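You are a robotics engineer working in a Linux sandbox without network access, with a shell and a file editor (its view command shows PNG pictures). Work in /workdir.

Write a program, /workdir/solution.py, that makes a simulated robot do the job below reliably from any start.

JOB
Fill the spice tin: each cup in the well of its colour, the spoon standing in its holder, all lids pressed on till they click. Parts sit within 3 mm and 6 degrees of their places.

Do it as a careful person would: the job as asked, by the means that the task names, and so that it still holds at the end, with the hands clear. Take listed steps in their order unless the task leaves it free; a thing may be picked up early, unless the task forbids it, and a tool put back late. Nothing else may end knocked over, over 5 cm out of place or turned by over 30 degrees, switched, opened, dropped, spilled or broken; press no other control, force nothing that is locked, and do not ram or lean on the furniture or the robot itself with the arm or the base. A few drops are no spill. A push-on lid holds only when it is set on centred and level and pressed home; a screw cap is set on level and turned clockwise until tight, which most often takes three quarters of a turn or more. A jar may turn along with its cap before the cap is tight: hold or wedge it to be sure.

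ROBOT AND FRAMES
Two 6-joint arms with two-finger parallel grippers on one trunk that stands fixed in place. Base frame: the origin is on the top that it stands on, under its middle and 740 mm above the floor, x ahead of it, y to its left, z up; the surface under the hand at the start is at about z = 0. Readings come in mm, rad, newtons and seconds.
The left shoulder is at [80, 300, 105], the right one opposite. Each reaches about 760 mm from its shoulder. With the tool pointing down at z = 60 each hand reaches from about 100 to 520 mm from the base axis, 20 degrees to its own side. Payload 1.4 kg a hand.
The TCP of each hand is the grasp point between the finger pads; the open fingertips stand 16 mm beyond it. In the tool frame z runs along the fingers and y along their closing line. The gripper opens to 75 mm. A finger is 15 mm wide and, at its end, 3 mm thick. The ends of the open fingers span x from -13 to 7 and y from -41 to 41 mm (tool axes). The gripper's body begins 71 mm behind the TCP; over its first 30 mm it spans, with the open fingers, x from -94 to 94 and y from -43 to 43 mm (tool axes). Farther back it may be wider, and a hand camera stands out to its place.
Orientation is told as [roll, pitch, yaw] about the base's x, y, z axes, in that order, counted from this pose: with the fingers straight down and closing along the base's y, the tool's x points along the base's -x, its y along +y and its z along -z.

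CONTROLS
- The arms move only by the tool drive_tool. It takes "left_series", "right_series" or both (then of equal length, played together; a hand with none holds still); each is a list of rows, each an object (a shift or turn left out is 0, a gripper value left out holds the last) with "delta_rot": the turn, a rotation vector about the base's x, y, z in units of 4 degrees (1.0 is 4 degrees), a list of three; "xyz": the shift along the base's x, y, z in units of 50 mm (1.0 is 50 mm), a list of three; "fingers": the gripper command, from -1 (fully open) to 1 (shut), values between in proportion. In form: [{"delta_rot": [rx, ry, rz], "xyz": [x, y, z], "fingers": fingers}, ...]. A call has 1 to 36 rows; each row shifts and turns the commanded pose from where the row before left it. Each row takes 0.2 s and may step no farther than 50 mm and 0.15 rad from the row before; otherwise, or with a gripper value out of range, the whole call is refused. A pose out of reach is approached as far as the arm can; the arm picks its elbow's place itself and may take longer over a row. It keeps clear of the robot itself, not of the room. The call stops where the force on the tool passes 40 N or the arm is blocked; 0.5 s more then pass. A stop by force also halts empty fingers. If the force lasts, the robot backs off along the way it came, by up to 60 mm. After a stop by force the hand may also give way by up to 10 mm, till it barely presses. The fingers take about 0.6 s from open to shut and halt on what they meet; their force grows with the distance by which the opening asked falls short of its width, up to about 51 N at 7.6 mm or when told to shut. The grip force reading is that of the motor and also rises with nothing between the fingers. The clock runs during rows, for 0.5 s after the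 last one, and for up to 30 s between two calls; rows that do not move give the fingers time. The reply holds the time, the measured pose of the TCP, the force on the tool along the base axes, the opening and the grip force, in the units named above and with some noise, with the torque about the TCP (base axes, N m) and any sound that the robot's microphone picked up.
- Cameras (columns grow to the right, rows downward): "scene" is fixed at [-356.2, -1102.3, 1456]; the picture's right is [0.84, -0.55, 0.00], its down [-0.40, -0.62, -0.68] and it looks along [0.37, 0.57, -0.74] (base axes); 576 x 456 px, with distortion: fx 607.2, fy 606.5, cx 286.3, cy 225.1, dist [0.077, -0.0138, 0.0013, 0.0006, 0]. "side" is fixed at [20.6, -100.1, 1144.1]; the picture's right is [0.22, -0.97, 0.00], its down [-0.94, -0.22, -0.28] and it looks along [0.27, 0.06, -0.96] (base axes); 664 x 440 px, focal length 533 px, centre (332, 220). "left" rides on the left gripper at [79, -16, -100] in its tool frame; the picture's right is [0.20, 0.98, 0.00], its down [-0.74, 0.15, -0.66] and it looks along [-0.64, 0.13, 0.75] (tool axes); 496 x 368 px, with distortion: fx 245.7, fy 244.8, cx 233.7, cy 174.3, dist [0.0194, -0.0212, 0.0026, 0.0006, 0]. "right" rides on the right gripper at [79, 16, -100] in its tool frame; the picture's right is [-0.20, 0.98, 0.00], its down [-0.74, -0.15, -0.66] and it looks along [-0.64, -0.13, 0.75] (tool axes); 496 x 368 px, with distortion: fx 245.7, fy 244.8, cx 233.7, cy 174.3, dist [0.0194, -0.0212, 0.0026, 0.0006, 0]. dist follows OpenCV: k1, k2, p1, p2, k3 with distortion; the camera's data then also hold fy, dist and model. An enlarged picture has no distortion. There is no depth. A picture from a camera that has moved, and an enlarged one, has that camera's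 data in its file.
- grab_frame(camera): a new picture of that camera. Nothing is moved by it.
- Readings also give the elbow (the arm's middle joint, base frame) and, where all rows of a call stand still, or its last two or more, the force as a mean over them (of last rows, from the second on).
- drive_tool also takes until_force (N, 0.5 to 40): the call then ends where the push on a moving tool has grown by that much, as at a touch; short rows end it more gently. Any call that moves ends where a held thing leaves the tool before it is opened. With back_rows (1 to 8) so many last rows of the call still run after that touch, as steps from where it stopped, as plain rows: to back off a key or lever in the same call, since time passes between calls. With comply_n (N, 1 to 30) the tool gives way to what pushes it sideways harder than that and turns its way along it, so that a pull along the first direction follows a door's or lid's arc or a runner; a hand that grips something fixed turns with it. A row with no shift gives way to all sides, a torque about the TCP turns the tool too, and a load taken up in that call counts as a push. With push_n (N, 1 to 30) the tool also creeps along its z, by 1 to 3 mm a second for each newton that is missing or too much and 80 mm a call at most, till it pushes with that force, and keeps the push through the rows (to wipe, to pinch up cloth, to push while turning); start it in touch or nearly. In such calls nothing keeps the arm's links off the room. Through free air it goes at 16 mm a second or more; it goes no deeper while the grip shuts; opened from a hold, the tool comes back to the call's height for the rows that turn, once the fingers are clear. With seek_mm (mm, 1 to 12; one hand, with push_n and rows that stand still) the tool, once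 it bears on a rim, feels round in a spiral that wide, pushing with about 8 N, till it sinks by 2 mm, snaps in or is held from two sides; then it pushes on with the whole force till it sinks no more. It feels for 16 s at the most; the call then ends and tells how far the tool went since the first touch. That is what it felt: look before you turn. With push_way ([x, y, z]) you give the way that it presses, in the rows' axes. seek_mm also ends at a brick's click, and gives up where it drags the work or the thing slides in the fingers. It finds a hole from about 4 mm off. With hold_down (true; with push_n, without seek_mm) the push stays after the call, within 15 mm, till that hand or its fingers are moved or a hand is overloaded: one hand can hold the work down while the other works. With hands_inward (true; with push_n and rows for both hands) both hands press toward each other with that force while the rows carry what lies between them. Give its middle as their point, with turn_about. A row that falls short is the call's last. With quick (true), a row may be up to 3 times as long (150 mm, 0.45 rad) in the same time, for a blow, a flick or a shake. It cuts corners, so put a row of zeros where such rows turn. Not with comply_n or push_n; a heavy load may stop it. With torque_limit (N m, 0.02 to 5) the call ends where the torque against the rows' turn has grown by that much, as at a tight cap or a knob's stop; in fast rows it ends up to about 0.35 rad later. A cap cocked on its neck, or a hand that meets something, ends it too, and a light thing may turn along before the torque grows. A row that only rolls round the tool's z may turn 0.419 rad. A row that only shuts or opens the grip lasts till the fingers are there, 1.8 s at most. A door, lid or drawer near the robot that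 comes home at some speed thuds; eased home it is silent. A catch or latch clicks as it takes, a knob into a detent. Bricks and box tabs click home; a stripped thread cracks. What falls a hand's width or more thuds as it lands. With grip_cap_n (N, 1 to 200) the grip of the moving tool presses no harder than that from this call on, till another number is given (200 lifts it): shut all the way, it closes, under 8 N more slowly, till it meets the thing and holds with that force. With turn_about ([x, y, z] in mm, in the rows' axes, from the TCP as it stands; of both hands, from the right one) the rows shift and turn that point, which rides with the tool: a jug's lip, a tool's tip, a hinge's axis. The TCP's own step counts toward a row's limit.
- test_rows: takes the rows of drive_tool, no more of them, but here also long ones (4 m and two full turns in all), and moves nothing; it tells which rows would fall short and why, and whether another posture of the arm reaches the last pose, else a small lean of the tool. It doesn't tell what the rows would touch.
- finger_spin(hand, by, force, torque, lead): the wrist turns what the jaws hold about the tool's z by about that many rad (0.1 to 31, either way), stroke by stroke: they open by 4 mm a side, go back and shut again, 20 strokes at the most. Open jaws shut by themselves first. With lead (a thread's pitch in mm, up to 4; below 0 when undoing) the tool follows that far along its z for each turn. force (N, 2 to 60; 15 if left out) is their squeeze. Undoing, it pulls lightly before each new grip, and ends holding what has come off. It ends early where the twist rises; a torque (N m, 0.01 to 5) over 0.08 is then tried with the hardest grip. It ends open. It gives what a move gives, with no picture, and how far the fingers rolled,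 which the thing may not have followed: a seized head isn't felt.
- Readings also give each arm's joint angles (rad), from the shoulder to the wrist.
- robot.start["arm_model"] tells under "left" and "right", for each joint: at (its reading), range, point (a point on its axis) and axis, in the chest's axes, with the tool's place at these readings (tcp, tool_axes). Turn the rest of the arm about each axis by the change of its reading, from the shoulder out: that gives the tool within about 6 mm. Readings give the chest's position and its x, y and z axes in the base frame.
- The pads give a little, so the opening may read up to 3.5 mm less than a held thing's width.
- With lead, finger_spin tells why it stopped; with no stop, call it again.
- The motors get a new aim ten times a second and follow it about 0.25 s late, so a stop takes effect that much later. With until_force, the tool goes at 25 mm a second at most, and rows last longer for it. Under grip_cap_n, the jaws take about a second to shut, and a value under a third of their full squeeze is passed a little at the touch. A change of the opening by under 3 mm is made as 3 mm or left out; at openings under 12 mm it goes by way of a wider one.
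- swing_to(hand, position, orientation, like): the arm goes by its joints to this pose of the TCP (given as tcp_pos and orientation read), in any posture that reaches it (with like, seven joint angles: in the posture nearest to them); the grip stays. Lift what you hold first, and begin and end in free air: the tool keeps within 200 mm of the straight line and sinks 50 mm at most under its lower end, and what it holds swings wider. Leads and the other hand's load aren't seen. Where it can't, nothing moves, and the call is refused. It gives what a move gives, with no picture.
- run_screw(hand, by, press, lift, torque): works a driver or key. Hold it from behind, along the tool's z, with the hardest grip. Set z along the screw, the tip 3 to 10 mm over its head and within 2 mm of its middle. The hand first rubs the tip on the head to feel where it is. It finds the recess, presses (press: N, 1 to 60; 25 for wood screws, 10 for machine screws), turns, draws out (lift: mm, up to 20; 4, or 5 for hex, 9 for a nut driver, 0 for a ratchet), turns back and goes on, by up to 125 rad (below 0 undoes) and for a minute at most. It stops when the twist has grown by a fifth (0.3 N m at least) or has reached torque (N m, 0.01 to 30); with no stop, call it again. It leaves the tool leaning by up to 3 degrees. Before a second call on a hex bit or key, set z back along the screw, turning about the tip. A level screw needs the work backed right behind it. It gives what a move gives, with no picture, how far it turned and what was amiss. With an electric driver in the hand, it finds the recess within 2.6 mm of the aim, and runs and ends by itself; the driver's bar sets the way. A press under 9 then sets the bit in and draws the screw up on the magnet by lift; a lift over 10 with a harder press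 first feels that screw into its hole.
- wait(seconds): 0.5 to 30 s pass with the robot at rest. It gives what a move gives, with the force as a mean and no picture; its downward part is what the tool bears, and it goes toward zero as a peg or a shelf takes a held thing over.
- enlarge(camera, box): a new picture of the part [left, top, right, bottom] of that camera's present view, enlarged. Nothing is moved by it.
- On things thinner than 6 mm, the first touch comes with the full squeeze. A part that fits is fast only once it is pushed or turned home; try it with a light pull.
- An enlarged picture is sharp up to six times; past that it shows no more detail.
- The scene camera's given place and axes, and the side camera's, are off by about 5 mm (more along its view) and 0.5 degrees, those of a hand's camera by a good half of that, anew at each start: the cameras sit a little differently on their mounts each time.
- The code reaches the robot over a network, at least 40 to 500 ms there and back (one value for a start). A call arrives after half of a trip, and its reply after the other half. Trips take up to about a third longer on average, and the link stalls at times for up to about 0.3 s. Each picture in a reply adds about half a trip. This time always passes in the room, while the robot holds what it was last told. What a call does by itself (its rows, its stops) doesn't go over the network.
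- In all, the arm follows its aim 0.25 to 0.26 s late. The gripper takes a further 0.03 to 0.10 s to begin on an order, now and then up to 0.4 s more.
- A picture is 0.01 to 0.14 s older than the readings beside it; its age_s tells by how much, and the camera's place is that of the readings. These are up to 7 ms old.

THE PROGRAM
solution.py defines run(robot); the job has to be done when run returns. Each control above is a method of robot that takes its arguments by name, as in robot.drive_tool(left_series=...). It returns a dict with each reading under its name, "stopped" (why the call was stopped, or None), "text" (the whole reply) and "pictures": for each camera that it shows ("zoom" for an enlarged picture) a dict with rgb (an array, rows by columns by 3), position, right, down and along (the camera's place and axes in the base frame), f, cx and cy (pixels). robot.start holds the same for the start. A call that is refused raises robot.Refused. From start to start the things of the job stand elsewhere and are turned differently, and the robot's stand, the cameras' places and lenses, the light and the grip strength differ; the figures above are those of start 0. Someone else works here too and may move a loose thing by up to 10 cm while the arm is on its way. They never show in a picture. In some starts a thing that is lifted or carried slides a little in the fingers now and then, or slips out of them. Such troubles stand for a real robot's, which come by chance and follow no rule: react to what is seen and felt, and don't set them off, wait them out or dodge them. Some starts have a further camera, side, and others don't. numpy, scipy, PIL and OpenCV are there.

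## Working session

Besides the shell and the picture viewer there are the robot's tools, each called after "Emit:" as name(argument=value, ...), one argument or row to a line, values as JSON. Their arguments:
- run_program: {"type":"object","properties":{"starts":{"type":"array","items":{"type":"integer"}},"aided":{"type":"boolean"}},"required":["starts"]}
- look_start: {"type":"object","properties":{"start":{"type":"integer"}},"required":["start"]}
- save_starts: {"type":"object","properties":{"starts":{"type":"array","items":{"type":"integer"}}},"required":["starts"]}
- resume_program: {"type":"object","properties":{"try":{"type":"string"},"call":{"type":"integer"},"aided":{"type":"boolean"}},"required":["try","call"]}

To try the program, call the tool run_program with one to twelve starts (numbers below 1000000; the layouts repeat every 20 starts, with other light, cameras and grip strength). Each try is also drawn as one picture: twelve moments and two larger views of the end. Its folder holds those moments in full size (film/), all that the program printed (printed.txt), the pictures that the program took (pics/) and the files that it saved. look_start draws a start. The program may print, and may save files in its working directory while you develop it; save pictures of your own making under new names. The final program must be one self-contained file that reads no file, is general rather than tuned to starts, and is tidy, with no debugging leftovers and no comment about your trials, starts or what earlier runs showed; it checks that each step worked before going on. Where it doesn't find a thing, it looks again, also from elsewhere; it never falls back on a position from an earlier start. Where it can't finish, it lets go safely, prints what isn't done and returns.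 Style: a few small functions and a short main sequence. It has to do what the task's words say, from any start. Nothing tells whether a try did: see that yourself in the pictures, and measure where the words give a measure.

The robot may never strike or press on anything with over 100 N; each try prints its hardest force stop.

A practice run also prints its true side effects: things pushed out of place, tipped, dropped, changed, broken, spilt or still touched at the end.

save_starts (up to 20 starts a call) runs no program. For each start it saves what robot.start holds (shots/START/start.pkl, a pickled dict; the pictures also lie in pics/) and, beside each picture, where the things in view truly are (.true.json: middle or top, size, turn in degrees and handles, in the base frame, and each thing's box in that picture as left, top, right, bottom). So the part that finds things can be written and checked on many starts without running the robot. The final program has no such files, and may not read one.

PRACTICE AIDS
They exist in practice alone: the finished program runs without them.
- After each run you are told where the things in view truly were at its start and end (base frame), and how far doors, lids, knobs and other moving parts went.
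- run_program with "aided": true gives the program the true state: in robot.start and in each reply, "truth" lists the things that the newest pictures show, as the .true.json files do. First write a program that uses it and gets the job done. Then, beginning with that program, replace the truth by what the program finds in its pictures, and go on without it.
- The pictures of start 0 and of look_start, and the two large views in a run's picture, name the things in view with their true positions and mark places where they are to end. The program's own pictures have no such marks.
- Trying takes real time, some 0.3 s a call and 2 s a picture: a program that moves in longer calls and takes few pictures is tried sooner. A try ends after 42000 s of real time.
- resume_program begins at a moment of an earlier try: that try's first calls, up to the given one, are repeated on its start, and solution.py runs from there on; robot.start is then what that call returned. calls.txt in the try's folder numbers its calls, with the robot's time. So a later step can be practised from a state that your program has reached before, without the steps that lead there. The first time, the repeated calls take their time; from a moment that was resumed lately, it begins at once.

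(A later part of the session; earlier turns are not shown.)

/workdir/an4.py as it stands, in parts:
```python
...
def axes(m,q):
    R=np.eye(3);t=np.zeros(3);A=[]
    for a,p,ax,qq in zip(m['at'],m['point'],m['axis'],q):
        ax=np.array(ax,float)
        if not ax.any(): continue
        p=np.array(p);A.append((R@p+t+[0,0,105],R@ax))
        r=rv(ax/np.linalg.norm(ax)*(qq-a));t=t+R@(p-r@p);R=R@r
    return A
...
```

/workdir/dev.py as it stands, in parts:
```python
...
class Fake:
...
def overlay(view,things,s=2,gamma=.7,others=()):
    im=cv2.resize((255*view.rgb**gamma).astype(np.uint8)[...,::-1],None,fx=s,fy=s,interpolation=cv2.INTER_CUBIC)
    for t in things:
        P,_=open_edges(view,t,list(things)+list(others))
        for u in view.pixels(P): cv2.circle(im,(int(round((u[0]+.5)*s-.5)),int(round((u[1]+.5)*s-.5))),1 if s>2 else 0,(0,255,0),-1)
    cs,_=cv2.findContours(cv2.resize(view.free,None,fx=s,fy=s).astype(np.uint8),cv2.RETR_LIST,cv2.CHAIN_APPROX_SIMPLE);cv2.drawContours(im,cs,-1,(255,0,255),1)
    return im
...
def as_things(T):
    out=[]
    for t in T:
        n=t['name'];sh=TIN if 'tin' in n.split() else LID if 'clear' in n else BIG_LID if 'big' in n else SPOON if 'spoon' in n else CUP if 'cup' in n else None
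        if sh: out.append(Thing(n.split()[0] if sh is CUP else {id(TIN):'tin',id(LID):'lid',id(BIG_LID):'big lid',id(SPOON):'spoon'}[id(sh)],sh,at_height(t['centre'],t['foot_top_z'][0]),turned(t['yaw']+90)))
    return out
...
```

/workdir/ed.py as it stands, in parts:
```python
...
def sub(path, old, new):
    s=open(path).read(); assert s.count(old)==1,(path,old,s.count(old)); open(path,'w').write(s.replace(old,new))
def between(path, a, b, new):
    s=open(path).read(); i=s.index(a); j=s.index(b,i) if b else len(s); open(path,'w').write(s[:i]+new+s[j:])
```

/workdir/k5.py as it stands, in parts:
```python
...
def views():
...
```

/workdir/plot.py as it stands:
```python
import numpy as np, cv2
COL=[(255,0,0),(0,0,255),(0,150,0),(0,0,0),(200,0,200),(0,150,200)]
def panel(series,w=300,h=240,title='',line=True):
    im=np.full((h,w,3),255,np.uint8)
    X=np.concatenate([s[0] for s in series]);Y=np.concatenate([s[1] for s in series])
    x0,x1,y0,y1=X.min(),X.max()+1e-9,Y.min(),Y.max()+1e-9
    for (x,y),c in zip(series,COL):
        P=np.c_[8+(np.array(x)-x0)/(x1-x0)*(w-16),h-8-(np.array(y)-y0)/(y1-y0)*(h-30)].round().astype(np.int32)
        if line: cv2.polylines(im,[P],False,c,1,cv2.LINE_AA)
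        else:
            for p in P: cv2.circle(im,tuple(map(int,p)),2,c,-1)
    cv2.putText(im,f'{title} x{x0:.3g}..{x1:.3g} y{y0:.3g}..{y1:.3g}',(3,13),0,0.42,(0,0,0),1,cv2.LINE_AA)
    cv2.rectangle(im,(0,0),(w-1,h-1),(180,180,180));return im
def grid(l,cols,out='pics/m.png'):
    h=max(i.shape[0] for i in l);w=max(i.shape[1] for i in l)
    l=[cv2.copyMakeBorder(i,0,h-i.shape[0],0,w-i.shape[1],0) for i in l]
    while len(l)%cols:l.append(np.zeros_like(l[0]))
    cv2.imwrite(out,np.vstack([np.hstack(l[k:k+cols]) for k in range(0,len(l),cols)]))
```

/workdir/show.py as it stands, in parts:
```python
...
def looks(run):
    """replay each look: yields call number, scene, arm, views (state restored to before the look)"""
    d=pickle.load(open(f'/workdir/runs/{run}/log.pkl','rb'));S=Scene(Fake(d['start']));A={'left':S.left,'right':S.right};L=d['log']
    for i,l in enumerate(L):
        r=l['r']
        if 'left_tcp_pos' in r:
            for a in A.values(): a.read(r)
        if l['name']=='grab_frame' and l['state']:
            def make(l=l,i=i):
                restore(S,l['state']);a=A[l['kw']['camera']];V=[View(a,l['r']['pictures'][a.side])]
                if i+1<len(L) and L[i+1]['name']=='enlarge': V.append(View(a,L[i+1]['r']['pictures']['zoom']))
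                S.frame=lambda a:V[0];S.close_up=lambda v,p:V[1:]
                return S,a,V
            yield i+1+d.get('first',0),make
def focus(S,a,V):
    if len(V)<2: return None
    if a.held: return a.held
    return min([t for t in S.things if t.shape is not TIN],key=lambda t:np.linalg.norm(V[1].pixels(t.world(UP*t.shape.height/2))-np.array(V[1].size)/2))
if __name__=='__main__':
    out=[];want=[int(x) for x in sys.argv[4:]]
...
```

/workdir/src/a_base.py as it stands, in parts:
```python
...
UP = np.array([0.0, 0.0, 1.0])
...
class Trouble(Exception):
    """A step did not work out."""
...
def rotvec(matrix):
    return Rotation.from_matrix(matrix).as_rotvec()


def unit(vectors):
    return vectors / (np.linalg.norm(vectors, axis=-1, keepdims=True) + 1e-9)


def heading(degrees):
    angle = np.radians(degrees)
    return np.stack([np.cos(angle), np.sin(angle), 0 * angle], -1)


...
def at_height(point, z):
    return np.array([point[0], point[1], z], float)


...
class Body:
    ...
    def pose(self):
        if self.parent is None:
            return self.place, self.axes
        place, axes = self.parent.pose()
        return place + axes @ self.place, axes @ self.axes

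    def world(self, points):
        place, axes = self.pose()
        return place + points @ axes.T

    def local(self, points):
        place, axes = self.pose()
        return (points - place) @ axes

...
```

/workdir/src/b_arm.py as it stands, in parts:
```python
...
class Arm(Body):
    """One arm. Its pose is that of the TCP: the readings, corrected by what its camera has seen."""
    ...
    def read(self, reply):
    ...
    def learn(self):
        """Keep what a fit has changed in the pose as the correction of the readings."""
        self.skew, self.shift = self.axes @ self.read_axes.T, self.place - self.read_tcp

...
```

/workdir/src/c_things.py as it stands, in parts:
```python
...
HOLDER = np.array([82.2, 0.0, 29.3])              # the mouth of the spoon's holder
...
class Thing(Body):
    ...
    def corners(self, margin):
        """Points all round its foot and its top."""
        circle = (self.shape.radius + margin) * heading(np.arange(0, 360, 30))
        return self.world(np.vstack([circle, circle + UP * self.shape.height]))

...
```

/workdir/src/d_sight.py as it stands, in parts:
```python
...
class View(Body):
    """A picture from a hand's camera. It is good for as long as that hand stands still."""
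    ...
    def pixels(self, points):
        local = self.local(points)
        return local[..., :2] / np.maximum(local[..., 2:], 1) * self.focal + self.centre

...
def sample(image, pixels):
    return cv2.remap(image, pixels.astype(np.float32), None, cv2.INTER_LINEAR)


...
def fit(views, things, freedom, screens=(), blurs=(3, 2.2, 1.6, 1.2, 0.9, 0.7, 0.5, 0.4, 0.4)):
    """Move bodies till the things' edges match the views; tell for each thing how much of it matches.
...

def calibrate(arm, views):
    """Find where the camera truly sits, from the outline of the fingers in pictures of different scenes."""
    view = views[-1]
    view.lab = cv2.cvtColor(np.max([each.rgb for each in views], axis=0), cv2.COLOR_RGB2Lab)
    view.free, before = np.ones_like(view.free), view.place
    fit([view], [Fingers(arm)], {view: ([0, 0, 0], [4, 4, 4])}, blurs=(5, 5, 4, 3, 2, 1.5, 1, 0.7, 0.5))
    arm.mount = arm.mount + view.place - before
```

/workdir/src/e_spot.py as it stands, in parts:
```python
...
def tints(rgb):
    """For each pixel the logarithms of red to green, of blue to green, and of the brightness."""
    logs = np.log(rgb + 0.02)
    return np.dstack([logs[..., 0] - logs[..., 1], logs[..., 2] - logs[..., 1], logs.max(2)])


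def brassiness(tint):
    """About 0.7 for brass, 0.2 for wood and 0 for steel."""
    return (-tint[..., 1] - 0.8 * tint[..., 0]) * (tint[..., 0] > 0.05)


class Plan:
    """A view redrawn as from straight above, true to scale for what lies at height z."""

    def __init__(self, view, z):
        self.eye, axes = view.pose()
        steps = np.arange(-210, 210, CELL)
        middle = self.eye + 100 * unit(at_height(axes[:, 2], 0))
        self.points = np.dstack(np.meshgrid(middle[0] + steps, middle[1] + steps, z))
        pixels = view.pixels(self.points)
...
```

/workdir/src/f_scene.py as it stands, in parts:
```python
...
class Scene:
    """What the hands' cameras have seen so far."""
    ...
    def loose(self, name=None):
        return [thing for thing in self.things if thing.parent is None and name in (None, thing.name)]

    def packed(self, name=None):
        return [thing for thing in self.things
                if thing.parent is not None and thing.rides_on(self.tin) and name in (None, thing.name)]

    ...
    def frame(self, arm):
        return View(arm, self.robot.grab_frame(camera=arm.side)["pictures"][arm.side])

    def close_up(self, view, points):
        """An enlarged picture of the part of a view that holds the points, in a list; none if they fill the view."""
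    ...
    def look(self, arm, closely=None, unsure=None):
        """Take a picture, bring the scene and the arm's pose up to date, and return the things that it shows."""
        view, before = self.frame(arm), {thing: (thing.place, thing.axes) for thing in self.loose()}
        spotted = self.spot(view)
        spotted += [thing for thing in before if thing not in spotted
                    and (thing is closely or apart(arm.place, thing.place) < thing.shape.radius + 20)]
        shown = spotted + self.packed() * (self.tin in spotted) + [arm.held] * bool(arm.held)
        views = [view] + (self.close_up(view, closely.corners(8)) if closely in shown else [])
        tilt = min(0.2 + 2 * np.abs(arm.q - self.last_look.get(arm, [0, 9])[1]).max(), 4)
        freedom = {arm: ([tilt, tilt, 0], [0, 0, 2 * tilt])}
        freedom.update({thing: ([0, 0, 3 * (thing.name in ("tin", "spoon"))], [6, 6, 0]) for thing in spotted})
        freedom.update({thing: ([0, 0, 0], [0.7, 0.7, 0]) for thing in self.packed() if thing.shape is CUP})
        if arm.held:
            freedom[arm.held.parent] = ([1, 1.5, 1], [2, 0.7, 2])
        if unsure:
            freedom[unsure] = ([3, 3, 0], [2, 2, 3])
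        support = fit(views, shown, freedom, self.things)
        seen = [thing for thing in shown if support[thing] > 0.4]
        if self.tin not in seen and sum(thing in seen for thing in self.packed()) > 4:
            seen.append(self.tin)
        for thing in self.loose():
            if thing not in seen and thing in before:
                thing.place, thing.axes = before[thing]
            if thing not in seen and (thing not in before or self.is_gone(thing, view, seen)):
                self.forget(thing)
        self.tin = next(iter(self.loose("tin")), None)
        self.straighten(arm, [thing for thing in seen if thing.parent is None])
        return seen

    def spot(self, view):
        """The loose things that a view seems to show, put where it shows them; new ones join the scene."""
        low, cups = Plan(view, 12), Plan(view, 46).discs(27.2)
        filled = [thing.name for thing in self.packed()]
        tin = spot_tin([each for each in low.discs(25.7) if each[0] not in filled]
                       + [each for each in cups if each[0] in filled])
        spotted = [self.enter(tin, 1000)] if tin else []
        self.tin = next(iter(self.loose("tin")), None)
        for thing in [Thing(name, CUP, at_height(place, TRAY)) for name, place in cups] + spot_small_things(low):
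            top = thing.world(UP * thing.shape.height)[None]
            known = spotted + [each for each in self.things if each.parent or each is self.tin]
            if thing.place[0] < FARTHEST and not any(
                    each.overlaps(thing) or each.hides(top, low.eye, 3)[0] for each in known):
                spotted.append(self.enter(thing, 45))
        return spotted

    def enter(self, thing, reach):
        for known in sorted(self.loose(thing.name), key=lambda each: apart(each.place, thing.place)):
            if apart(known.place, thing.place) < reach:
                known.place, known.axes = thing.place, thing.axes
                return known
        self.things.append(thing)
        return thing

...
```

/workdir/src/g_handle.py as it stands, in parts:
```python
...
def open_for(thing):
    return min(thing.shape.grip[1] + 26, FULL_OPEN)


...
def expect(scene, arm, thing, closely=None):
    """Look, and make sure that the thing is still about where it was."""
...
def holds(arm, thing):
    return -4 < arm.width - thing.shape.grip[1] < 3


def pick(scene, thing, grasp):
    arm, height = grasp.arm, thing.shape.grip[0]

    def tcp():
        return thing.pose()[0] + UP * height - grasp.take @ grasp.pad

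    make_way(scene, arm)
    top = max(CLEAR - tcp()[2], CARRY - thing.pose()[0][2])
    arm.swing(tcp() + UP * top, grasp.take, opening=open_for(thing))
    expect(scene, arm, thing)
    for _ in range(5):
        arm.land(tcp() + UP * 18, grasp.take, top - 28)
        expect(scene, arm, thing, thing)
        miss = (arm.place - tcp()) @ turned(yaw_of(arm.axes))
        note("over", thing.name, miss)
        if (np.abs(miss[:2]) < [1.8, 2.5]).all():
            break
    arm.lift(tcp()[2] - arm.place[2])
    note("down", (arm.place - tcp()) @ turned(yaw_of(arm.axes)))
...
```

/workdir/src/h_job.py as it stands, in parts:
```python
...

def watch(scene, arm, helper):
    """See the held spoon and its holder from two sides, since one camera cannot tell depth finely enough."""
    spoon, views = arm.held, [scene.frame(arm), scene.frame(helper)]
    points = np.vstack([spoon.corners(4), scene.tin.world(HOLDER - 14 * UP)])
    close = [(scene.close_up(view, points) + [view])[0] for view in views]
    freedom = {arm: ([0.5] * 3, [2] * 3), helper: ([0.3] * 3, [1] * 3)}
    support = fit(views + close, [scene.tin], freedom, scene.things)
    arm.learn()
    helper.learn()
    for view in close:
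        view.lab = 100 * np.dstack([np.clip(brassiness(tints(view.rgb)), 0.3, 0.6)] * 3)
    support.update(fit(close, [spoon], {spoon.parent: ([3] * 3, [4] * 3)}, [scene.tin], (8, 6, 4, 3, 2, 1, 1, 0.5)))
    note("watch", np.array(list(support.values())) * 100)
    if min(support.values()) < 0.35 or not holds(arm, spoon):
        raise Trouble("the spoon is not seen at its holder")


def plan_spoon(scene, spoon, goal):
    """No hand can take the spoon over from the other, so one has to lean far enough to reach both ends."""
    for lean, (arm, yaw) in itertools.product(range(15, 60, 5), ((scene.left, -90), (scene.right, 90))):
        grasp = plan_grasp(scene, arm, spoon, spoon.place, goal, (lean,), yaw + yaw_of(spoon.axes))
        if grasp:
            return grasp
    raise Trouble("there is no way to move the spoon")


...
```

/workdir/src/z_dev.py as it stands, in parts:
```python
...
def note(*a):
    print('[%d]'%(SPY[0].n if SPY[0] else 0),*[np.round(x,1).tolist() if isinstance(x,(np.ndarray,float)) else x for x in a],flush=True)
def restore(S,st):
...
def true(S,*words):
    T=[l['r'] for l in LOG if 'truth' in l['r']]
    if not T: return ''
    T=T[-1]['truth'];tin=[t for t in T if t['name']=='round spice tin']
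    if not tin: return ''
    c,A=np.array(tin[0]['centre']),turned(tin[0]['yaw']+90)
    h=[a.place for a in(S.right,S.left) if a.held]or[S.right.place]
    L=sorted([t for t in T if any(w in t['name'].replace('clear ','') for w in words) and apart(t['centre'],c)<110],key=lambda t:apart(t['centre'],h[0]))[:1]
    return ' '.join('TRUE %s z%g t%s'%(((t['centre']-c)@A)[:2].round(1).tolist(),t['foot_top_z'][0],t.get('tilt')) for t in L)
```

View /workdir/pics/m1.jpg

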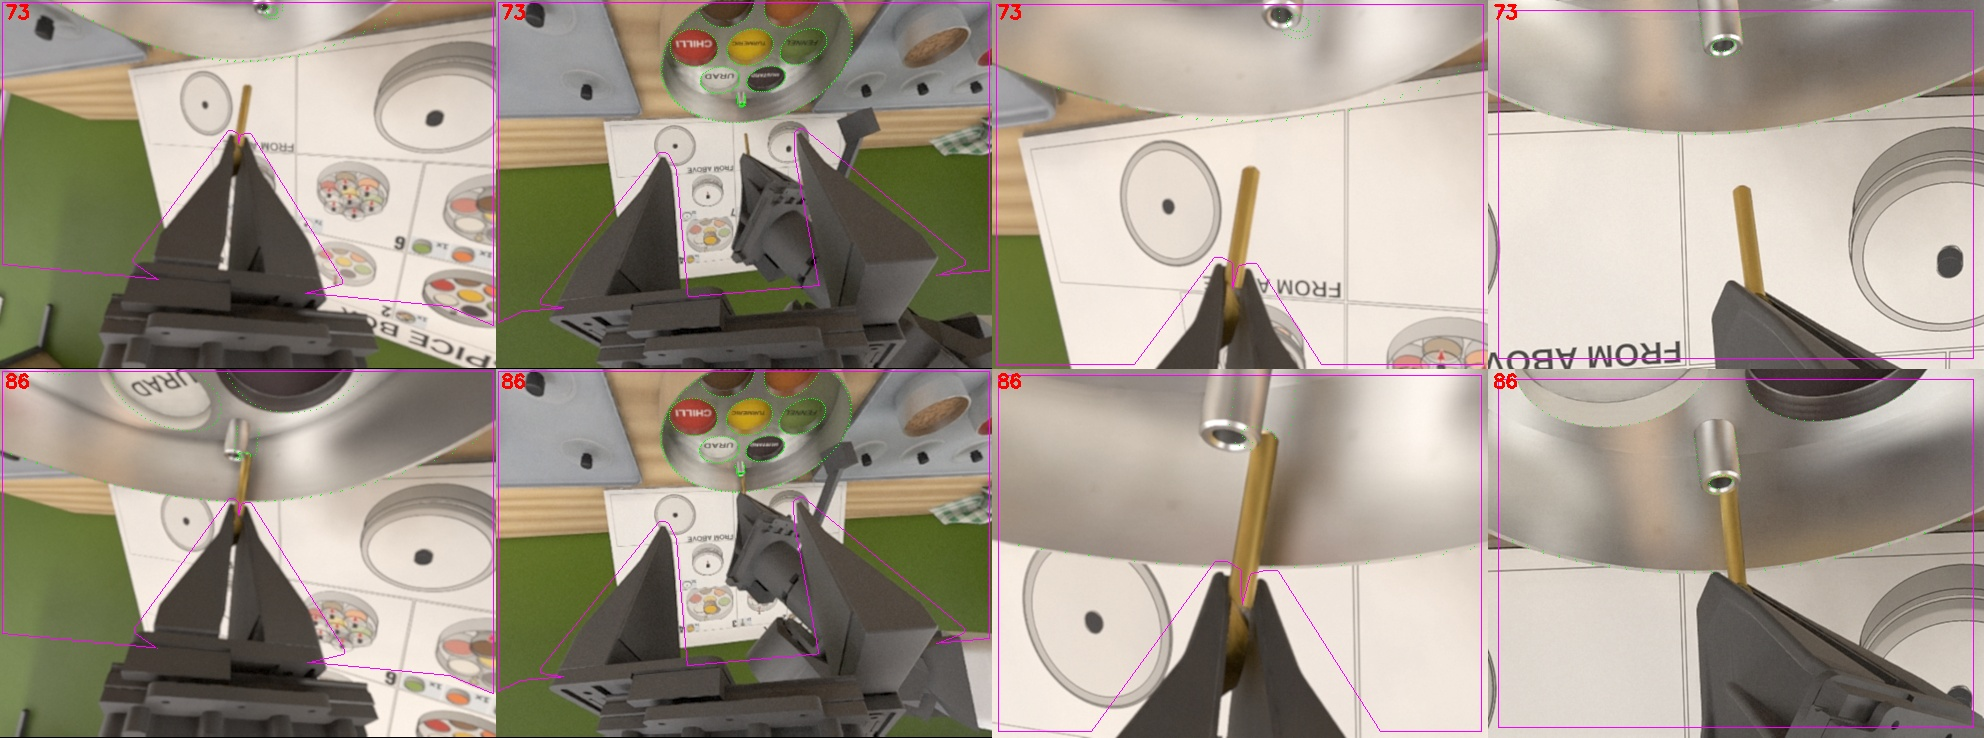

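View /workdir/pics/m.jpg

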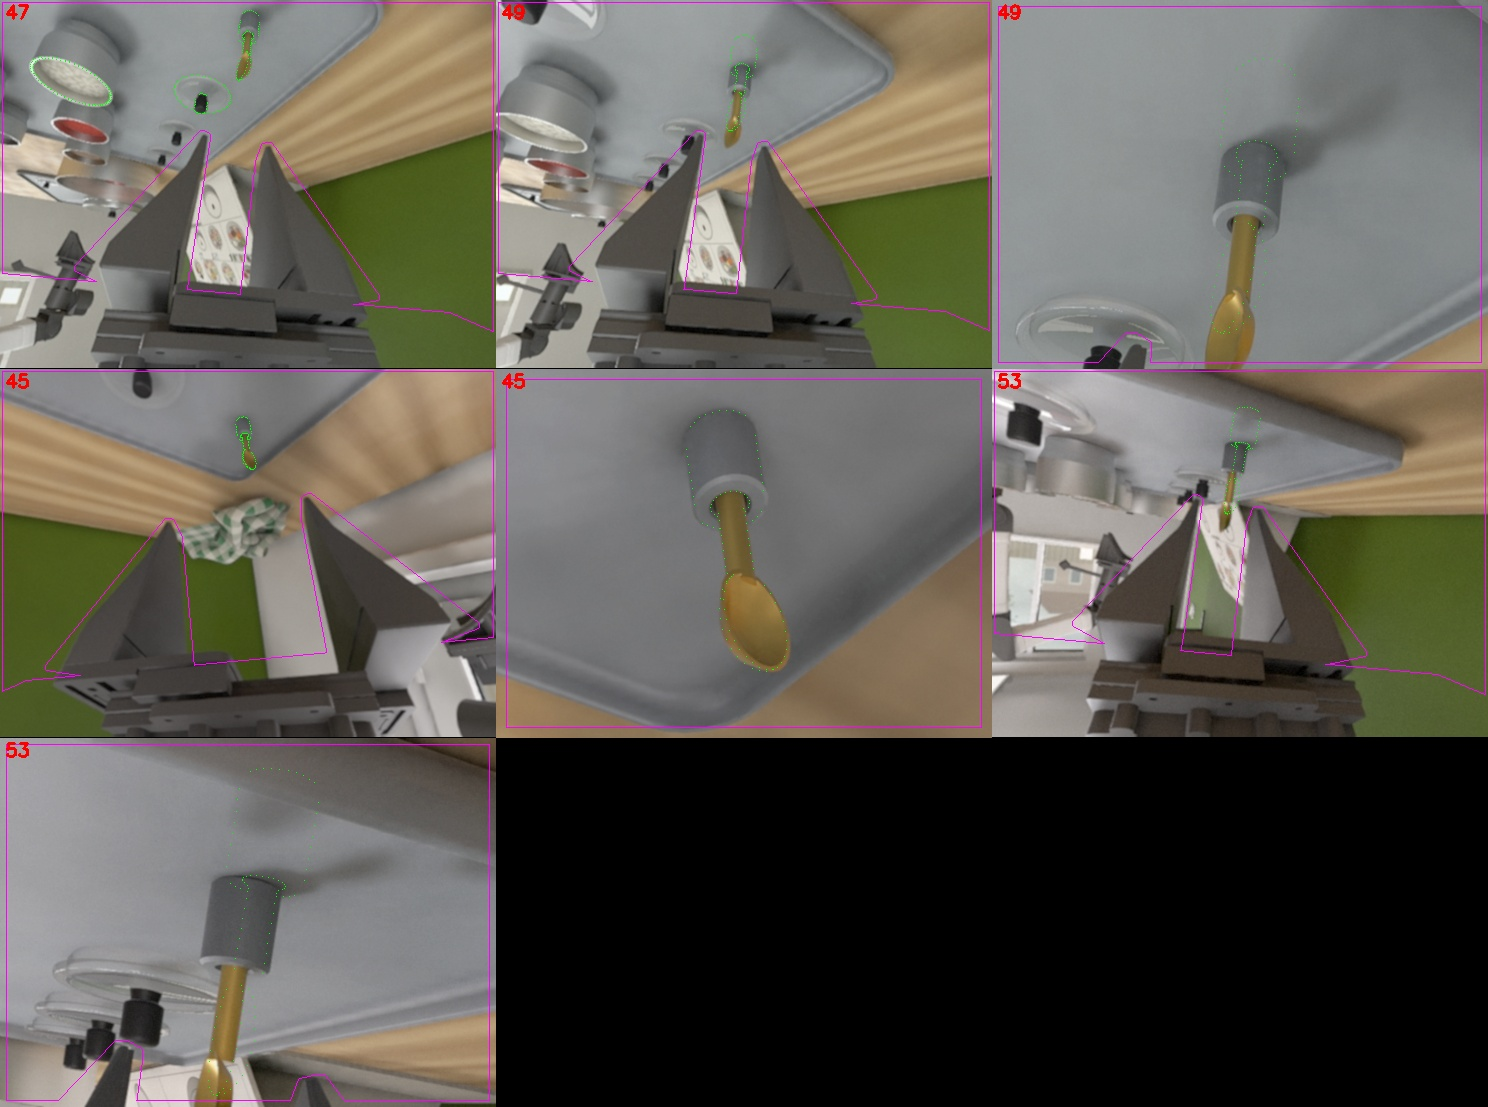

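```bash
cd /workdir && cat > t10.py <<'E'
from show import *
import dev
F=dev.fit
def spy(views,things,fr,*a,**k):
    arm=views[0].parent
    b=[t.pose()[0].round(1).tolist() for t in things if t.name=='spoon'];z=arm.shift.copy(),np.degrees(rotvec(arm.skew))
    s=F(views,things,fr,*a,**k);print('   init',b,'->',[(t.pose()[0].round(1).tolist(),round(s[t],2)) for t in things if t.name=='spoon'],len(things),'before',*z);return s
dev.fit=spy
for arg in sys.argv[1:]:
    run,want=arg.split(':');run=run.replace('s','_start')
    for n,make in looks(run):
        if str(n) in want.split(','):
            S,a,V=make();print(run,n,a.side,a.place.round(),[t.place.round(1) for t in S.loose('spoon')],'eye',V[0].pose()[0].round());seen=S.look(a,focus(S,a,V));print('   after',a.shift,np.degrees(rotvec(a.skew)))
E
python t10.py 022s0:44,47,49 022s6:45 022s17:44,47,49,53 022s1:44,47,49,53
```

```text
022_start0 44 left [400. 359. 142.] [array([449.6, 366.6,   4. ])] eye [287. 322. 181.]
   init [[444.7, 373.0, 4.0]] -> [([445.7, 371.7, 4.0], np.float64(0.76))] 1 before [-0.    0.    0.58] [-1.42  0.11  2.08]
   after [-0.    0.    3.08] [-2.1   0.29  2.09]
022_start0 47 left [444. 377. 122.] [array([445.7, 371.7,   4. ])] eye [394. 483. 166.]
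   init [[445.5, 369.7, 4.0]] -> [([447.9, 367.8, 4.0], np.float64(0.72))] 3 before [-0.    0.    3.08] [-2.1   0.29  2.09]
   after [-0.    0.    4.34] [-1.51 -0.11  2.08]
022_start0 49 left [446. 372.  72.] [array([447.9, 367.8,   4. ])] eye [396. 478. 115.]
   init [[439.2, 385.2, 4.0]] -> [([440.7, 384.1, 4.0], np.float64(0.3))] 1 before [-0.    0.    4.34] [-1.51 -0.11  1.88]
   after [-0.    0.    4.36] [-1.38 -0.32  1.88]
022_start6 45 right [407. 129. 149.] [array([439.5, 165.3,   4. ])] eye [319.  42. 186.]
   init [[453.7, 203.1, 4.0]] -> [([449.1, 195.1, 4.0], np.float64(0.73))] 1 before [0.   0.   4.71] [ 2.4   0.11 -2.31]
   after [ 0.    0.   -0.69] [ 2.73 -0.47 -2.3 ]
022_start17 44 left [419. 255. 146.] [array([466.4, 248.2,   4. ])] eye [297. 253. 187.]
   init [[468.7, 252.6, 4.0]] -> [([469.9, 256.2, 4.0], np.float64(0.77))] 3 before [-0.    0.    6.23] [-2.18 -2.42  1.85]
   after [-0.    0.   10.32] [-0.16 -1.85  1.8 ]
022_start17 47 left [468. 264. 118.] [array([469.9, 256.2,   4. ])] eye [428. 386. 111.]
   init [[469.9, 256.2, 4.0]] -> [([470.4, 256.5, 4.0], np.float64(0.42))] 1 before [-0.    0.   10.32] [-0.16 -1.85  1.8 ]
   after [-0.    0.   12.17] [-0.3  -1.65  1.8 ]
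022_start17 49 left [468. 262.  68.] [array([470.4, 256.5,   4. ])] eye [427. 384.  61.]
   init [[470.4, 256.5, 4.0]] -> [([468.5, 262.8, 4.0], np.float64(0.41))] 1 before [-0.    0.   12.17] [-0.3  -1.65  1.81]
   after [-0.    0.   12.83] [-0.35 -1.61  1.82]
022_start17 53 left [467. 269.  67.] [array([468.5, 262.8,   4. ])] eye [426. 390.  60.]
   init [[468.5, 262.8, 4.0]] -> [([468.5, 264.2, 4.0], np.float64(0.42))] 1 before [-0.    0.   12.83] [-0.35 -1.61  1.82]
   after [-0.    0.   12.82] [-0.39 -1.5   1.82]
022_start1 44 left [365. 264. 145.] [array([415.5, 256.7,   4. ])] eye [245. 260. 186.]
   init [[423.3, 265.2, 4.0]] -> [([416.1, 264.0, 4.0], np.float64(0.75))] 3 before [0.   0.   3.39] [0.88 0.42 0.91]
   after [0.   0.   1.76] [0.21 1.54 0.91]
022_start1 47 left [417. 272. 119.] [array([416.1, 264.4,   4. ])] eye [397. 397. 135.]
   init [[413.1, 254.9, 4.0]] -> [([411.2, 254.8, 4.0], np.float64(0.65))] 1 before [0.   0.   1.76] [0.21 1.54 1.33]
   after [0.   0.   6.22] [0.5  2.76 1.33]
022_start1 49 left [410. 260.  68.] [array([411.2, 254.8,   4. ])] eye [391. 385.  83.]
   init [[411.2, 254.8, 4.0]] -> [([411.8, 257.0, 4.0], np.float64(0.75))] 1 before [0.   0.   6.22] [0.5  2.76 1.33]
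   after [0.   0.   3.72] [0.32 2.75 1.32]
022_start1 53 left [411. 263.  67.] [array([411.8, 257. ,   4. ])] eye [393. 388.  82.]
   init [[411.8, 257.0, 4.0]] -> [([411.6, 258.0, 4.0], np.float64(0.77))] 1 before [0.   0.   3.72] [0.32 2.75 1.32]
   after [0.   0.   3.39] [0.32 2.65 1.32]
```

```bash
cd /workdir && cat > e1.py <<'E'
from ed import *
sub('src/d_sight.py','''def calibrate(arm, views):''','''def seek(view, image, inside, outside, reach):
    """The shift across the line of sight that puts some points on a bright patch of an image, and others round it."""
    sight = unit(inside[0] - view.pose()[0])
    aside, steps = unit(np.cross(sight, UP)), np.linspace(-reach, reach, 61)
    shifts = np.array(list(itertools.product(steps, steps))) @ [aside, np.cross(aside, sight)]
    inner, outer = (sample(image, view.pixels(points + shifts[:, None])).mean(1) for points in (inside, outside))
    return shifts[np.argmax(inner - outer)]


def calibrate(arm, views):''')
sub('src/e_spot.py','''class Plan:''','''def brass_only(view):
    """A grey picture in which brass alone is bright."""
    return 100 * np.clip(brassiness(tints(view.rgb)), 0.3, 0.6)


def line_up(view, spoon):
    """Shift a standing spoon on to the brass that shows near it. What is left over in height goes to the hand."""
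    frame = np.array([unit(np.cross(spoon.place - view.pose()[0], UP)), UP])
    inside = [(0, z) for z in range(18, 52, 3)]
    outside = [(0, z) for z in (10, 12, 14, 55, 57, 59)] + [(-5, 24), (5, 24), (-10, 43), (10, 43)]
    shift = seek(view, brass_only(view), spoon.place + inside @ frame, spoon.place + outside @ frame, 24)
    spoon.place, view.parent.place = spoon.place + at_height(shift, 0), view.parent.place - UP * shift[2]


class Plan:''')
sub('src/f_scene.py','''        shown = spotted + self.packed()''','''        if isinstance(closely, Spoon) and closely in before:
            closely.place, closely.axes = before[closely]
            line_up(view, closely)
        shown = spotted + self.packed()''')
sub('src/f_scene.py','spotted.append(self.enter(thing, 45))','spotted.append(self.enter(thing, 1000 if thing.name == "spoon" else 45))')
sub('src/g_handle.py','''opening=open_for(thing))
    expect(scene, arm, thing)
''','''opening=open_for(thing))
    expect(scene, arm, thing, thing)
''')
between('src/h_job.py','def watch(','def plan_spoon(','''def watch(scene, arm, helper):
    """See the held spoon and its holder from two sides, since one camera cannot tell depth finely enough."""
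    spoon, tin, circle = arm.held, scene.tin, heading(np.arange(0, 360, 15))
    views, above = [scene.frame(arm), scene.frame(helper)], spoon.pose()[0][2] > HOLDER[2] + 1
    points = np.vstack([spoon.corners(4), tin.world(HOLDER + 12 * circle - 10 * UP)])
    near, far = ((scene.close_up(view, points) + [view])[0] for view in views)
    support = fit([views[1], far], [tin], {tin: ([0, 0, 1], [1, 1, 0])}, scene.things)
    if above:
        hole, rim = (tin.world(HOLDER + radius * circle) for radius in (2, 4.7))
        arm.place = arm.place - seek(near, -near.lab[..., 0], hole, rim, 10)
        arm.learn()
    for view in (near, far):
        view.lab = np.dstack([brass_only(view)] * 3)
    freedom = {spoon.parent: ([3] * 3, [4] * 3) if above else ([2] * 3, [0.1] * 3)}
    support.update(fit([near, far], [spoon], freedom, [tin], (8, 6, 4, 3, 2, 1, 1, 0.5)))
    note("watch", np.array(list(support.values())) * 100, arm.shift)
    if min(support.values()) < 0.35 or not holds(arm, spoon):
        raise Trouble("the spoon is not seen at its holder")


''')
E
cat ed.py; python e1.py && cat > whyw.py <<'E'
from show import *
import dev
dev.note=lambda *a:None
def watches(run):
    d=pickle.load(open(f'/workdir/runs/{run}/log.pkl','rb'));S=Scene(Fake(d['start']));A={'left':S.left,'right':S.right};L=d['log']
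    for i,l in enumerate(L):
        if 'left_tcp_pos' in l['r']:
            for a in A.values(): a.read(l['r'])
        if [x['name'] for x in L[i:i+4]]==['grab_frame']*2+['enlarge']*2:
            def make(i=i):
                restore(S,L[i]['state']);a,h=A[L[i]['kw']['camera']],A[L[i+1]['kw']['camera']]
                S.frame=lambda x:View(x,L[i+(x is h)]['r']['pictures'][x.side]);S.close_up=lambda v,p:[View(v.parent,L[i+2+(v.parent is h)]['r']['pictures']['zoom'])]
                T=L[i]['r'].get('truth',[])+L[i+1]['r'].get('truth',[])
                return S,a,h,{t['name']:t for t in T}
            yield i+4+d.get('first',0),make
if __name__=='__main__':
  out=[];F=dev.fit
  def spy(views,things,*a,**k):
    s=F(views,things,*a,**k);spy.ims=[overlay(v,[S.tin]+things,float(sys.argv[1]),others=S.things) for v in views[-2:]];spy.s=s;return s
  dev.fit=spy
  for arg in sys.argv[2:]:
    run,want=arg.split(':');run=run.replace('s','_start')
    for n,make in watches(run):
        if str(n) in want.split(',') or want=='all':
            S,a,h,T=make();b=a.place.copy()
            try: watch(S,a,h)
            except Trouble as e: print(e)
            sp=a.held
            print(n,np.array(list(spy.s.values())),'seek',(a.place-b).round(1),'foot',S.tin.local(sp.pose()[0]).round(1),np.degrees(sp.pose()[1][:2,2]).round(1),'mid',S.tin.local(sp.world(UP*26))[:2].round(1),'pinch',sp.parent.place.round(1),[(S.tin.axes.T@(np.array(t['centre'])-T['round spice tin']['centre'])).round(1).tolist()[:2]+t['foot_top_z'][:1]+[t['tilt']] for t in T.values() if 'spoon' in t['name']])
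            for im in spy.ims: cv2.putText(im,str(n),(5,18),0,.6,(0,0,255),2);out.append(im)
  grid(out[:12],4,'pics/m.jpg')
E
python t10.py 022s0:44,49 022s6:45 022s17:44,49,53 022s1:44,49,53 | grep -v after | cut -c1-150; python whyw.py 1 022s1:all 021s4:all 021s1:all
```

```text
import re
def sub(path, old, new):
    s=open(path).read(); assert s.count(old)==1,(path,old,s.count(old)); open(path,'w').write(s.replace(old,new))
def between(path, a, b, new):
    s=open(path).read(); i=s.index(a); j=s.index(b,i) if b else len(s); open(path,'w').write(s[:i]+new+s[j:])
022_start0 44 left [400. 359. 142.] [array([449.6, 366.6,   4. ])] eye [287. 322. 181.]
   init [[444.5, 372.7, 4.0]] -> [([446.1, 371.8, 4.0], np.float64(0.76))] 1 before [-0.    0.    0.58] [-1.42  0.11  2.08]
022_start0 49 left [446. 372.  72.] [array([447.9, 367.8,   4. ])] eye [396. 478. 115.]
   init [[446.9, 367.9, 4.0]] -> [([448.9, 365.2, 4.0], np.float64(0.76))] 1 before [-0.    0.    4.34] [-1.51 -0.11  1.88]
022_start6 45 right [407. 129. 149.] [array([439.5, 165.3,   4. ])] eye [319.  42. 186.]
   init [[439.0, 184.2, 4.0]] -> [([440.0, 184.5, 4.0], np.float64(0.74))] 1 before [0.   0.   4.71] [ 2.4   0.11 -2.31]
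022_start17 44 left [419. 255. 146.] [array([466.4, 248.2,   4. ])] eye [297. 253. 187.]
   init [[465.9, 252.2, 4.0]] -> [([469.7, 256.1, 4.0], np.float64(0.77))] 3 before [-0.    0.    6.23] [-2.18 -2.42  1.85]
022_start17 49 left [468. 262.  68.] [array([470.4, 256.5,   4. ])] eye [427. 384.  61.]
   init [[469.2, 252.9, 4.0]] -> [([472.6, 246.0, 4.0], np.float64(0.77))] 1 before [-0.    0.   12.17] [-0.3  -1.65  1.81]
022_start17 53 left [467. 269.  67.] [array([468.5, 262.8,   4. ])] eye [426. 390.  60.]
   init [[468.5, 260.3, 4.0]] -> [([472.3, 246.1, 4.0], np.float64(0.65))] 1 before [-0.    0.   12.83] [-0.35 -1.61  1.82]
022_start1 44 left [365. 264. 145.] [array([415.5, 256.7,   4. ])] eye [245. 260. 186.]
   init [[417.3, 265.4, 4.0]] -> [([415.4, 263.9, 4.0], np.float64(0.75))] 3 before [0.   0.   3.39] [0.88 0.42 0.91]
022_start1 49 left [410. 260.  68.] [array([411.2, 254.8,   4. ])] eye [391. 385.  83.]
   init [[412.8, 255.0, 4.0]] -> [([411.9, 257.2, 4.0], np.float64(0.75))] 1 before [0.   0.   6.22] [0.5  2.76 1.33]
022_start1 53 left [411. 263.  67.] [array([411.8, 257. ,   4. ])] eye [393. 388.  82.]
   init [[411.7, 257.7, 4.0]] -> [([411.8, 256.0, 4.0], np.float64(0.75))] 1 before [0.   0.   3.72] [0.32 2.75 1.32]
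73 [0.6] seek [5.1 4.2 3.7] foot [81.9 -0.8 77.5] [-2.6  1.3] mid [80.7 -0.2] pinch [-1.7 -0.9  4.6] [[80.0, 0.5, 76.0, 0]]
86 [0.51] seek [3.2 5.8 0.3] foot [92.   3.5 27.7] [-2.8  0.2] mid [90.8  3.6] pinch [-3.9 -1.7  3.7] [[90.9, 5.5, 25.0, 3]]
82 [0.54] seek [0. 5. 0.] foot [76.3 -1.9 74.1] [0.  0.1] mid [76.3 -1.9] pinch [-2.6  0.7  3.9] [[77.0, -0.2, 73.0, 0]]
89 [0.54] seek [-0.  -0.7  0. ] foot [81.7 -1.3 36.4] [0.9 0.1] mid [82.1 -1.3] pinch [-4.2  0.4  6.5] [[81.0, 0.6, 36.0, 1]]
97 [0.54] seek [ 0.1 -0.3  0.3] foot [82.2 -0.9 37.6] [-0.2  0.3] mid [82.1 -0.7] pinch [-4.8  0.3  6.9] [[81.0, 1.7, 37.0, 0]]
102 [0.48] seek [0. 0. 0.] foot [81.  -0.4 19.4] [2.1 0.8] mid [82.  -0.1] pinch [-0.6  0.2  9.8] [[81.0, 1.6, 24.0, 1]]
73 [0.53] seek [2.8 3.6 1.8] foot [74.6  3.3 86.5] [1.8 0.2] mid [75.4  3.4] pinch [-4.1  0.2 -3.9] [[74.0, 4.7, 81.0, 3]]
86 [0.58] seek [-0.3  1.5 -1.8] foot [76.   3.8 34. ] [0.3 0.2] mid [76.2  3.9] pinch [-2.8 -0.5 -3.4] [[75.9, 5.8, 33.0, 2]]
100 [0.57] seek [0.8 0.  1.9] foot [82.6 -0.2 40.4] [-2.7  2.1] mid [81.4  0.7] pinch [-2.2 -0.1 -4.6] [[80.0, 2.9, 39.0, 3]]
105 [0.52] seek [0. 0. 0.] foot [84.2 -1.2 29.5] [-6.1  4.4] mid [81.3  0.7] pinch [-2.1 -0.3 -4.3] [[81.0, 1.6, 28.0, 4]]
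119 [0.58] seek [-0.2  0.8 -1.2] foot [79.8  3.1 30.8] [ 0.5 -1.2] mid [80.   2.6] pinch [-1.3 -0.6 -6.5] [[80.0, 3.0, 30.0, 3]]
131 [0.57] seek [ 0.  -0.4  0.3] foot [83.3 -0.7 36.6] [ 0.1 -0.4] mid [83.3 -0.9] pinch [-2.1 -1.  -6.2] [[83.0, -1.2, 35.0, 3]]
137 [0.58] seek [0.6 0.8 0.6] foot [83.7  0.9 35.8] [ 0.6 -0.7] mid [83.9  0.6] pinch [-1.9 -0.7 -4.6] [[83.0, -0.1, 35.0, 4]]
142 [0.59] seek [0. 0. 0.] foot [86.6 -3.5 29.6] [-2.  1.] mid [85.7 -3. ] pinch [-1.  -0.8 -5.8] [[86.0, -3.2, 30.0, 3]]
148 [0.56] seek [0. 0. 0.] foot [80.2  0.2 36.5] [ 1.3 -1.3] mid [80.8 -0.4] pinch [-3.  -2.  -7.6] [[82.0, 0.0, 35.0, 6]]
156 [0.56] seek [0.4 0.6 0.3] foot [83.   1.4 36.9] [ 0.3 -1. ] mid [83.2  1. ] pinch [-2.4 -1.5 -5.9] [[83.0, 0.9, 36.0, 5]]
161 [0.57] seek [0. 0. 0.] foot [84.5 -1.4 30.3] [-0.9  0.7] mid [84.1 -1.1] pinch [-1.9 -1.3 -6.4] [[85.0, -1.2, 30.0, 4]]
169 [0.56] seek [0.1 0.3 0. ] foot [83.1 -0.1 36. ] [ 0.3 -0.1] mid [83.2 -0.1] pinch [-2.3 -1.5 -6.2] [[84.0, -0.1, 35.0, 5]]
174 [0.58] seek [0. 0. 0.] foot [84.9 -2.6 29.8] [-1.2  0.3] mid [84.4 -2.4] pinch [-1.8 -1.6 -6.4] [[85.0, -2.2, 30.0, 4]]
```

```bash
cd /workdir && cat > t11.py <<'E'
from show import *
run=sys.argv[1];side=sys.argv[2];lo,hi=map(int,sys.argv[3:5])
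d=pickle.load(open(f'/workdir/runs/{run}/log.pkl','rb'));a=Arm(Fake(d['start']),side);prev=None
for i,l in enumerate(d['log']):
    n=i+1+d.get('first',0);r=l['r']
    if 'left_tcp_pos' not in r: continue
    q0,p0,A0=a.q,a.read_tcp,a.read_axes;a.read(r)
    if l['name']=='drive_tool' and side+'_series' in l['kw'] and lo<=n<=hi:
        rows=l['kw'][side+'_series'];cmd=50*np.sum([x['xyz'] for x in rows],0)
        foot=lambda p,A:p+A@np.array([0,0,7])-43*UP
        rv=rotvec(a.read_axes@A0.T)
        print(n,len(rows),'cmd',cmd.round(1),'got',(a.read_tcp-p0).round(1),'foot',(a.read_tcp-p0+np.cross(rv,-48*UP)).round(1),'dq',((a.q-q0)*1000).round().astype(int),'F',a.force.round())
E
python t11.py 021_start1 left 95 175 | cut -c1-170
```

```text
95 6 cmd [-0.6  1.  50. ] got [ 0.8 -0.6 42.8] foot [ 1.1 -1.2 42.8] dq [  -1   -1 -160  146   -1   -2] F [-2.  4. -2.]
96 13 cmd [  0.8  -1.4 -50. ] got [ -0.3  -1.7 -38.4] foot [ -0.4  -1.5 -38.4] dq [   1   -1  151 -148   -4   -4] F [ 1. -0.  1.]
101 4 cmd [ -0.8   1.2 -17.1] got [  2.2  -2.  -10.6] foot [  3.1  -2.7 -10.6] dq [  2  -1  59 -81  12   2] F [ 1. -1.  7.]
106 6 cmd [ 2.8 -4.6 57.3] got [ 1.2 -2.  45.2] foot [ 1.6 -2.5 45.2] dq [   1    1 -172  159    4    0] F [-0.  2. -1.]
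107 13 cmd [  3.5  -1.4 -20.3] got [  0.4   1.1 -43.2] foot [ -3.4   5.3 -43.2] dq [  -8  139 -157  139  -21   12] F [ 3. -4.  3.]
108 6 cmd [-1.9  3.1 21.5] got [ 0.4  0.1 46. ] foot [ 0.8 -0.6 46. ] dq [  -1   82 -336  235   -2    0] F [-2.  3.  0.]
109 13 cmd [  2.2  -3.1 -20. ] got [  0.3   0.2 -46. ] foot [ -0.4   0.6 -46. ] dq [  -3  -83  336 -235   -7    6] F [ 2. -5.  2.]
110 6 cmd [-2.   3.2 20.2] got [ 0.5 -1.1 46.3] foot [ 1.  -1.9 46.3] dq [   0  100 -370  249    0    0] F [-2.  2.  0.]
111 13 cmd [  1.9  -3.3 -18.6] got [ -1.1   1.7 -46.3] foot [ -1.5   2.5 -46.3] dq [   0 -111  395 -265    0   -6] F [ 3. -6.  2.]
112 6 cmd [-2.   3.2 19.1] got [ 2.2 -1.5 46.9] foot [ 3.  -2.4 46.9] dq [   0   92 -354  238    7    2] F [-1.  4. -1.]
113 13 cmd [  2.4  -3.4 -17.6] got [ -0.5   0.  -46.6] foot [ -1.1   0.8 -46.6] dq [   1  -79  330 -231    0    2] F [ 2. -6.  1.]
114 6 cmd [-1.4  2.3 17.1] got [ 0.7 -0.7 45.3] foot [ 1.2 -1.4 45.3] dq [  -1   91 -349  239   -2    0] F [-2.  4. -1.]
115 13 cmd [  1.   -1.9 -15.7] got [ -2.3   2.3 -45.3] foot [ -3.    3.3 -45.3] dq [   1 -101  366 -240   -3   -4] F [ 4. -5.  1.]
120 6 cmd [-2.3  3.7 17.6] got [ 0.8 -1.1 47.9] foot [ 1.4 -2.1 47.9] dq [   0   95 -368  251    0    4] F [-1.  3.  0.]
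121 13 cmd [  4.3  -5.8 -14.3] got [  1.7  -1.8 -46.9] foot [  0.9  -1.2 -46.9] dq [  -4  -69  313 -226  -11    0] F [ 5. -6.  0.]
122 6 cmd [-3.1  5.  13.1] got [-0.2  1.4 40.9] foot [ 0.1  0.8 40.9] dq [  -1   73 -301  215    0    0] F [-3.  3. -0.]
123 13 cmd [  3.   -4.9 -11.4] got [ -0.1  -0.4 -40.3] foot [ -0.4   0.3 -40.3] dq [   0  -76  304 -211    0    0] F [ 3. -6.  0.]
124 7 cmd [-5.6  9.  35.5] got [-4.6  8.6 55.6] foot [-3.9  7.5 55.6] dq [  -1  -44 -126  142    0    0] F [ 2. -3.  1.]
125 13 cmd [  5.7  -9.1 -34. ] got [  4.6  -8.5 -55.7] foot [  3.8  -7.2 -55.7] dq [   1   49  116 -134    0    0] F [ 3. -5.  1.]
126 6 cmd [-4.3  6.9  9.4] got [-0.2  0.5 30.5] foot [-0.1  0.3 30.5] dq [   0   72 -262  186    0    0] F [ 2. -2.  1.]
127 13 cmd [ 4.4 -7.1 -7.9] got [  1.   -1.2 -26.6] foot [  1.2  -1.5 -26.6] dq [   0  -82  271 -198    0    0] F [ 4. -6.  1.]
132 6 cmd [-3.4  5.4  2.5] got [-0.9  1.3 34.4] foot [-0.8  1.1 34.4] dq [   0   72 -278  202    0    0] F [-2.  3. -1.]
133 13 cmd [ 3.4 -4.4 -2.9] got [  0.8  -0.6 -34.4] foot [ -0.2  -0.3 -34.4] dq [  -4  -51  227 -158  -12   10] F [ 4. -6.  1.]
138 3 cmd [  0.1  -0.2 -21.4] got [ 2.7 -3.2 -6. ] foot [ 3.6 -4.3 -6. ] dq [  0 -27  92 -95   4   0] F [ 2. -5.  3.]
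143 6 cmd [ 0.2 -0.4 30.3] got [ 0.9 -1.2 47.1] foot [ 1.4 -2.1 47.1] dq [   0   90 -352  240    0    0] F [-2.  3.  0.]
144 17 cmd [-0.2  0.1 -9.5] got [ -4.3   4.1 -43.3] foot [ -6.5   5.9 -43.3] dq [  -4  -64  267 -147  -25    2] F [ 3. -5.  1.]
149 6 cmd [-5.3  8.3 12.1] got [-2.3  4.  37.6] foot [-2.1  3.7 37.6] dq [   0   46 -240  186    0   -2] F [-2.  2. -1.]
150 13 cmd [  5.8  -7.8 -11.2] got [  4.   -3.6 -37. ] foot [  5.9  -4.  -37. ] dq [   5 -110  383 -308   21  -21] F [ 3. -5. -0.]
151 6 cmd [-1.2  1.9  9.6] got [ 0.6 -0.6 41.8] foot [ 1.  -1.5 41.8] dq [   0   37 -228  173    2    7] F [-3.  5. -2.]
152 13 cmd [ 1.1 -1.7 -9.2] got [ -0.8   0.9 -40.2] foot [ -1.4   1.7 -40.2] dq [   0  -38  223 -166   -2    0] F [ 4. -5.  1.]
157 3 cmd [  0.2  -0.3 -20. ] got [ 1.5 -1.8 -6. ] foot [ 2.3 -2.9 -6. ] dq [  1 -21  79 -83   4   0] F [ 3. -4.  2.]
162 6 cmd [-0.1  0.2 28.7] got [ 0.7 -0.6 44.8] foot [ 1.  -1.1 44.8] dq [  -1   26 -218  178    0    0] F [-4.  7. -2.]
163 13 cmd [ 0.4 -0.2 -9.3] got [ -0.9   1.5 -39.1] foot [ -1.8   2.2 -39.1] dq [  -3  -19  177 -134  -12    0] F [ 4. -6.  1.]
164 6 cmd [-0.7  1.1  9.3] got [ 1.3 -1.8 40.4] foot [ 1.8 -2.6 40.4] dq [   0   33 -212  159   -1    0] F [-4.  5. -2.]
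165 13 cmd [ 0.2 -1.1 -9.6] got [ -2.3   1.8 -40.9] foot [ -2.9   2.7 -40.9] dq [   2  -32  211 -155    4    6] F [ 4. -5.  1.]
170 3 cmd [  0.2  -0.3 -17.8] got [ 1.7 -2.2 -5.5] foot [ 2.4 -3.2 -5.5] dq [  0 -15  65 -75   3   0] F [ 3. -5.  3.]
```

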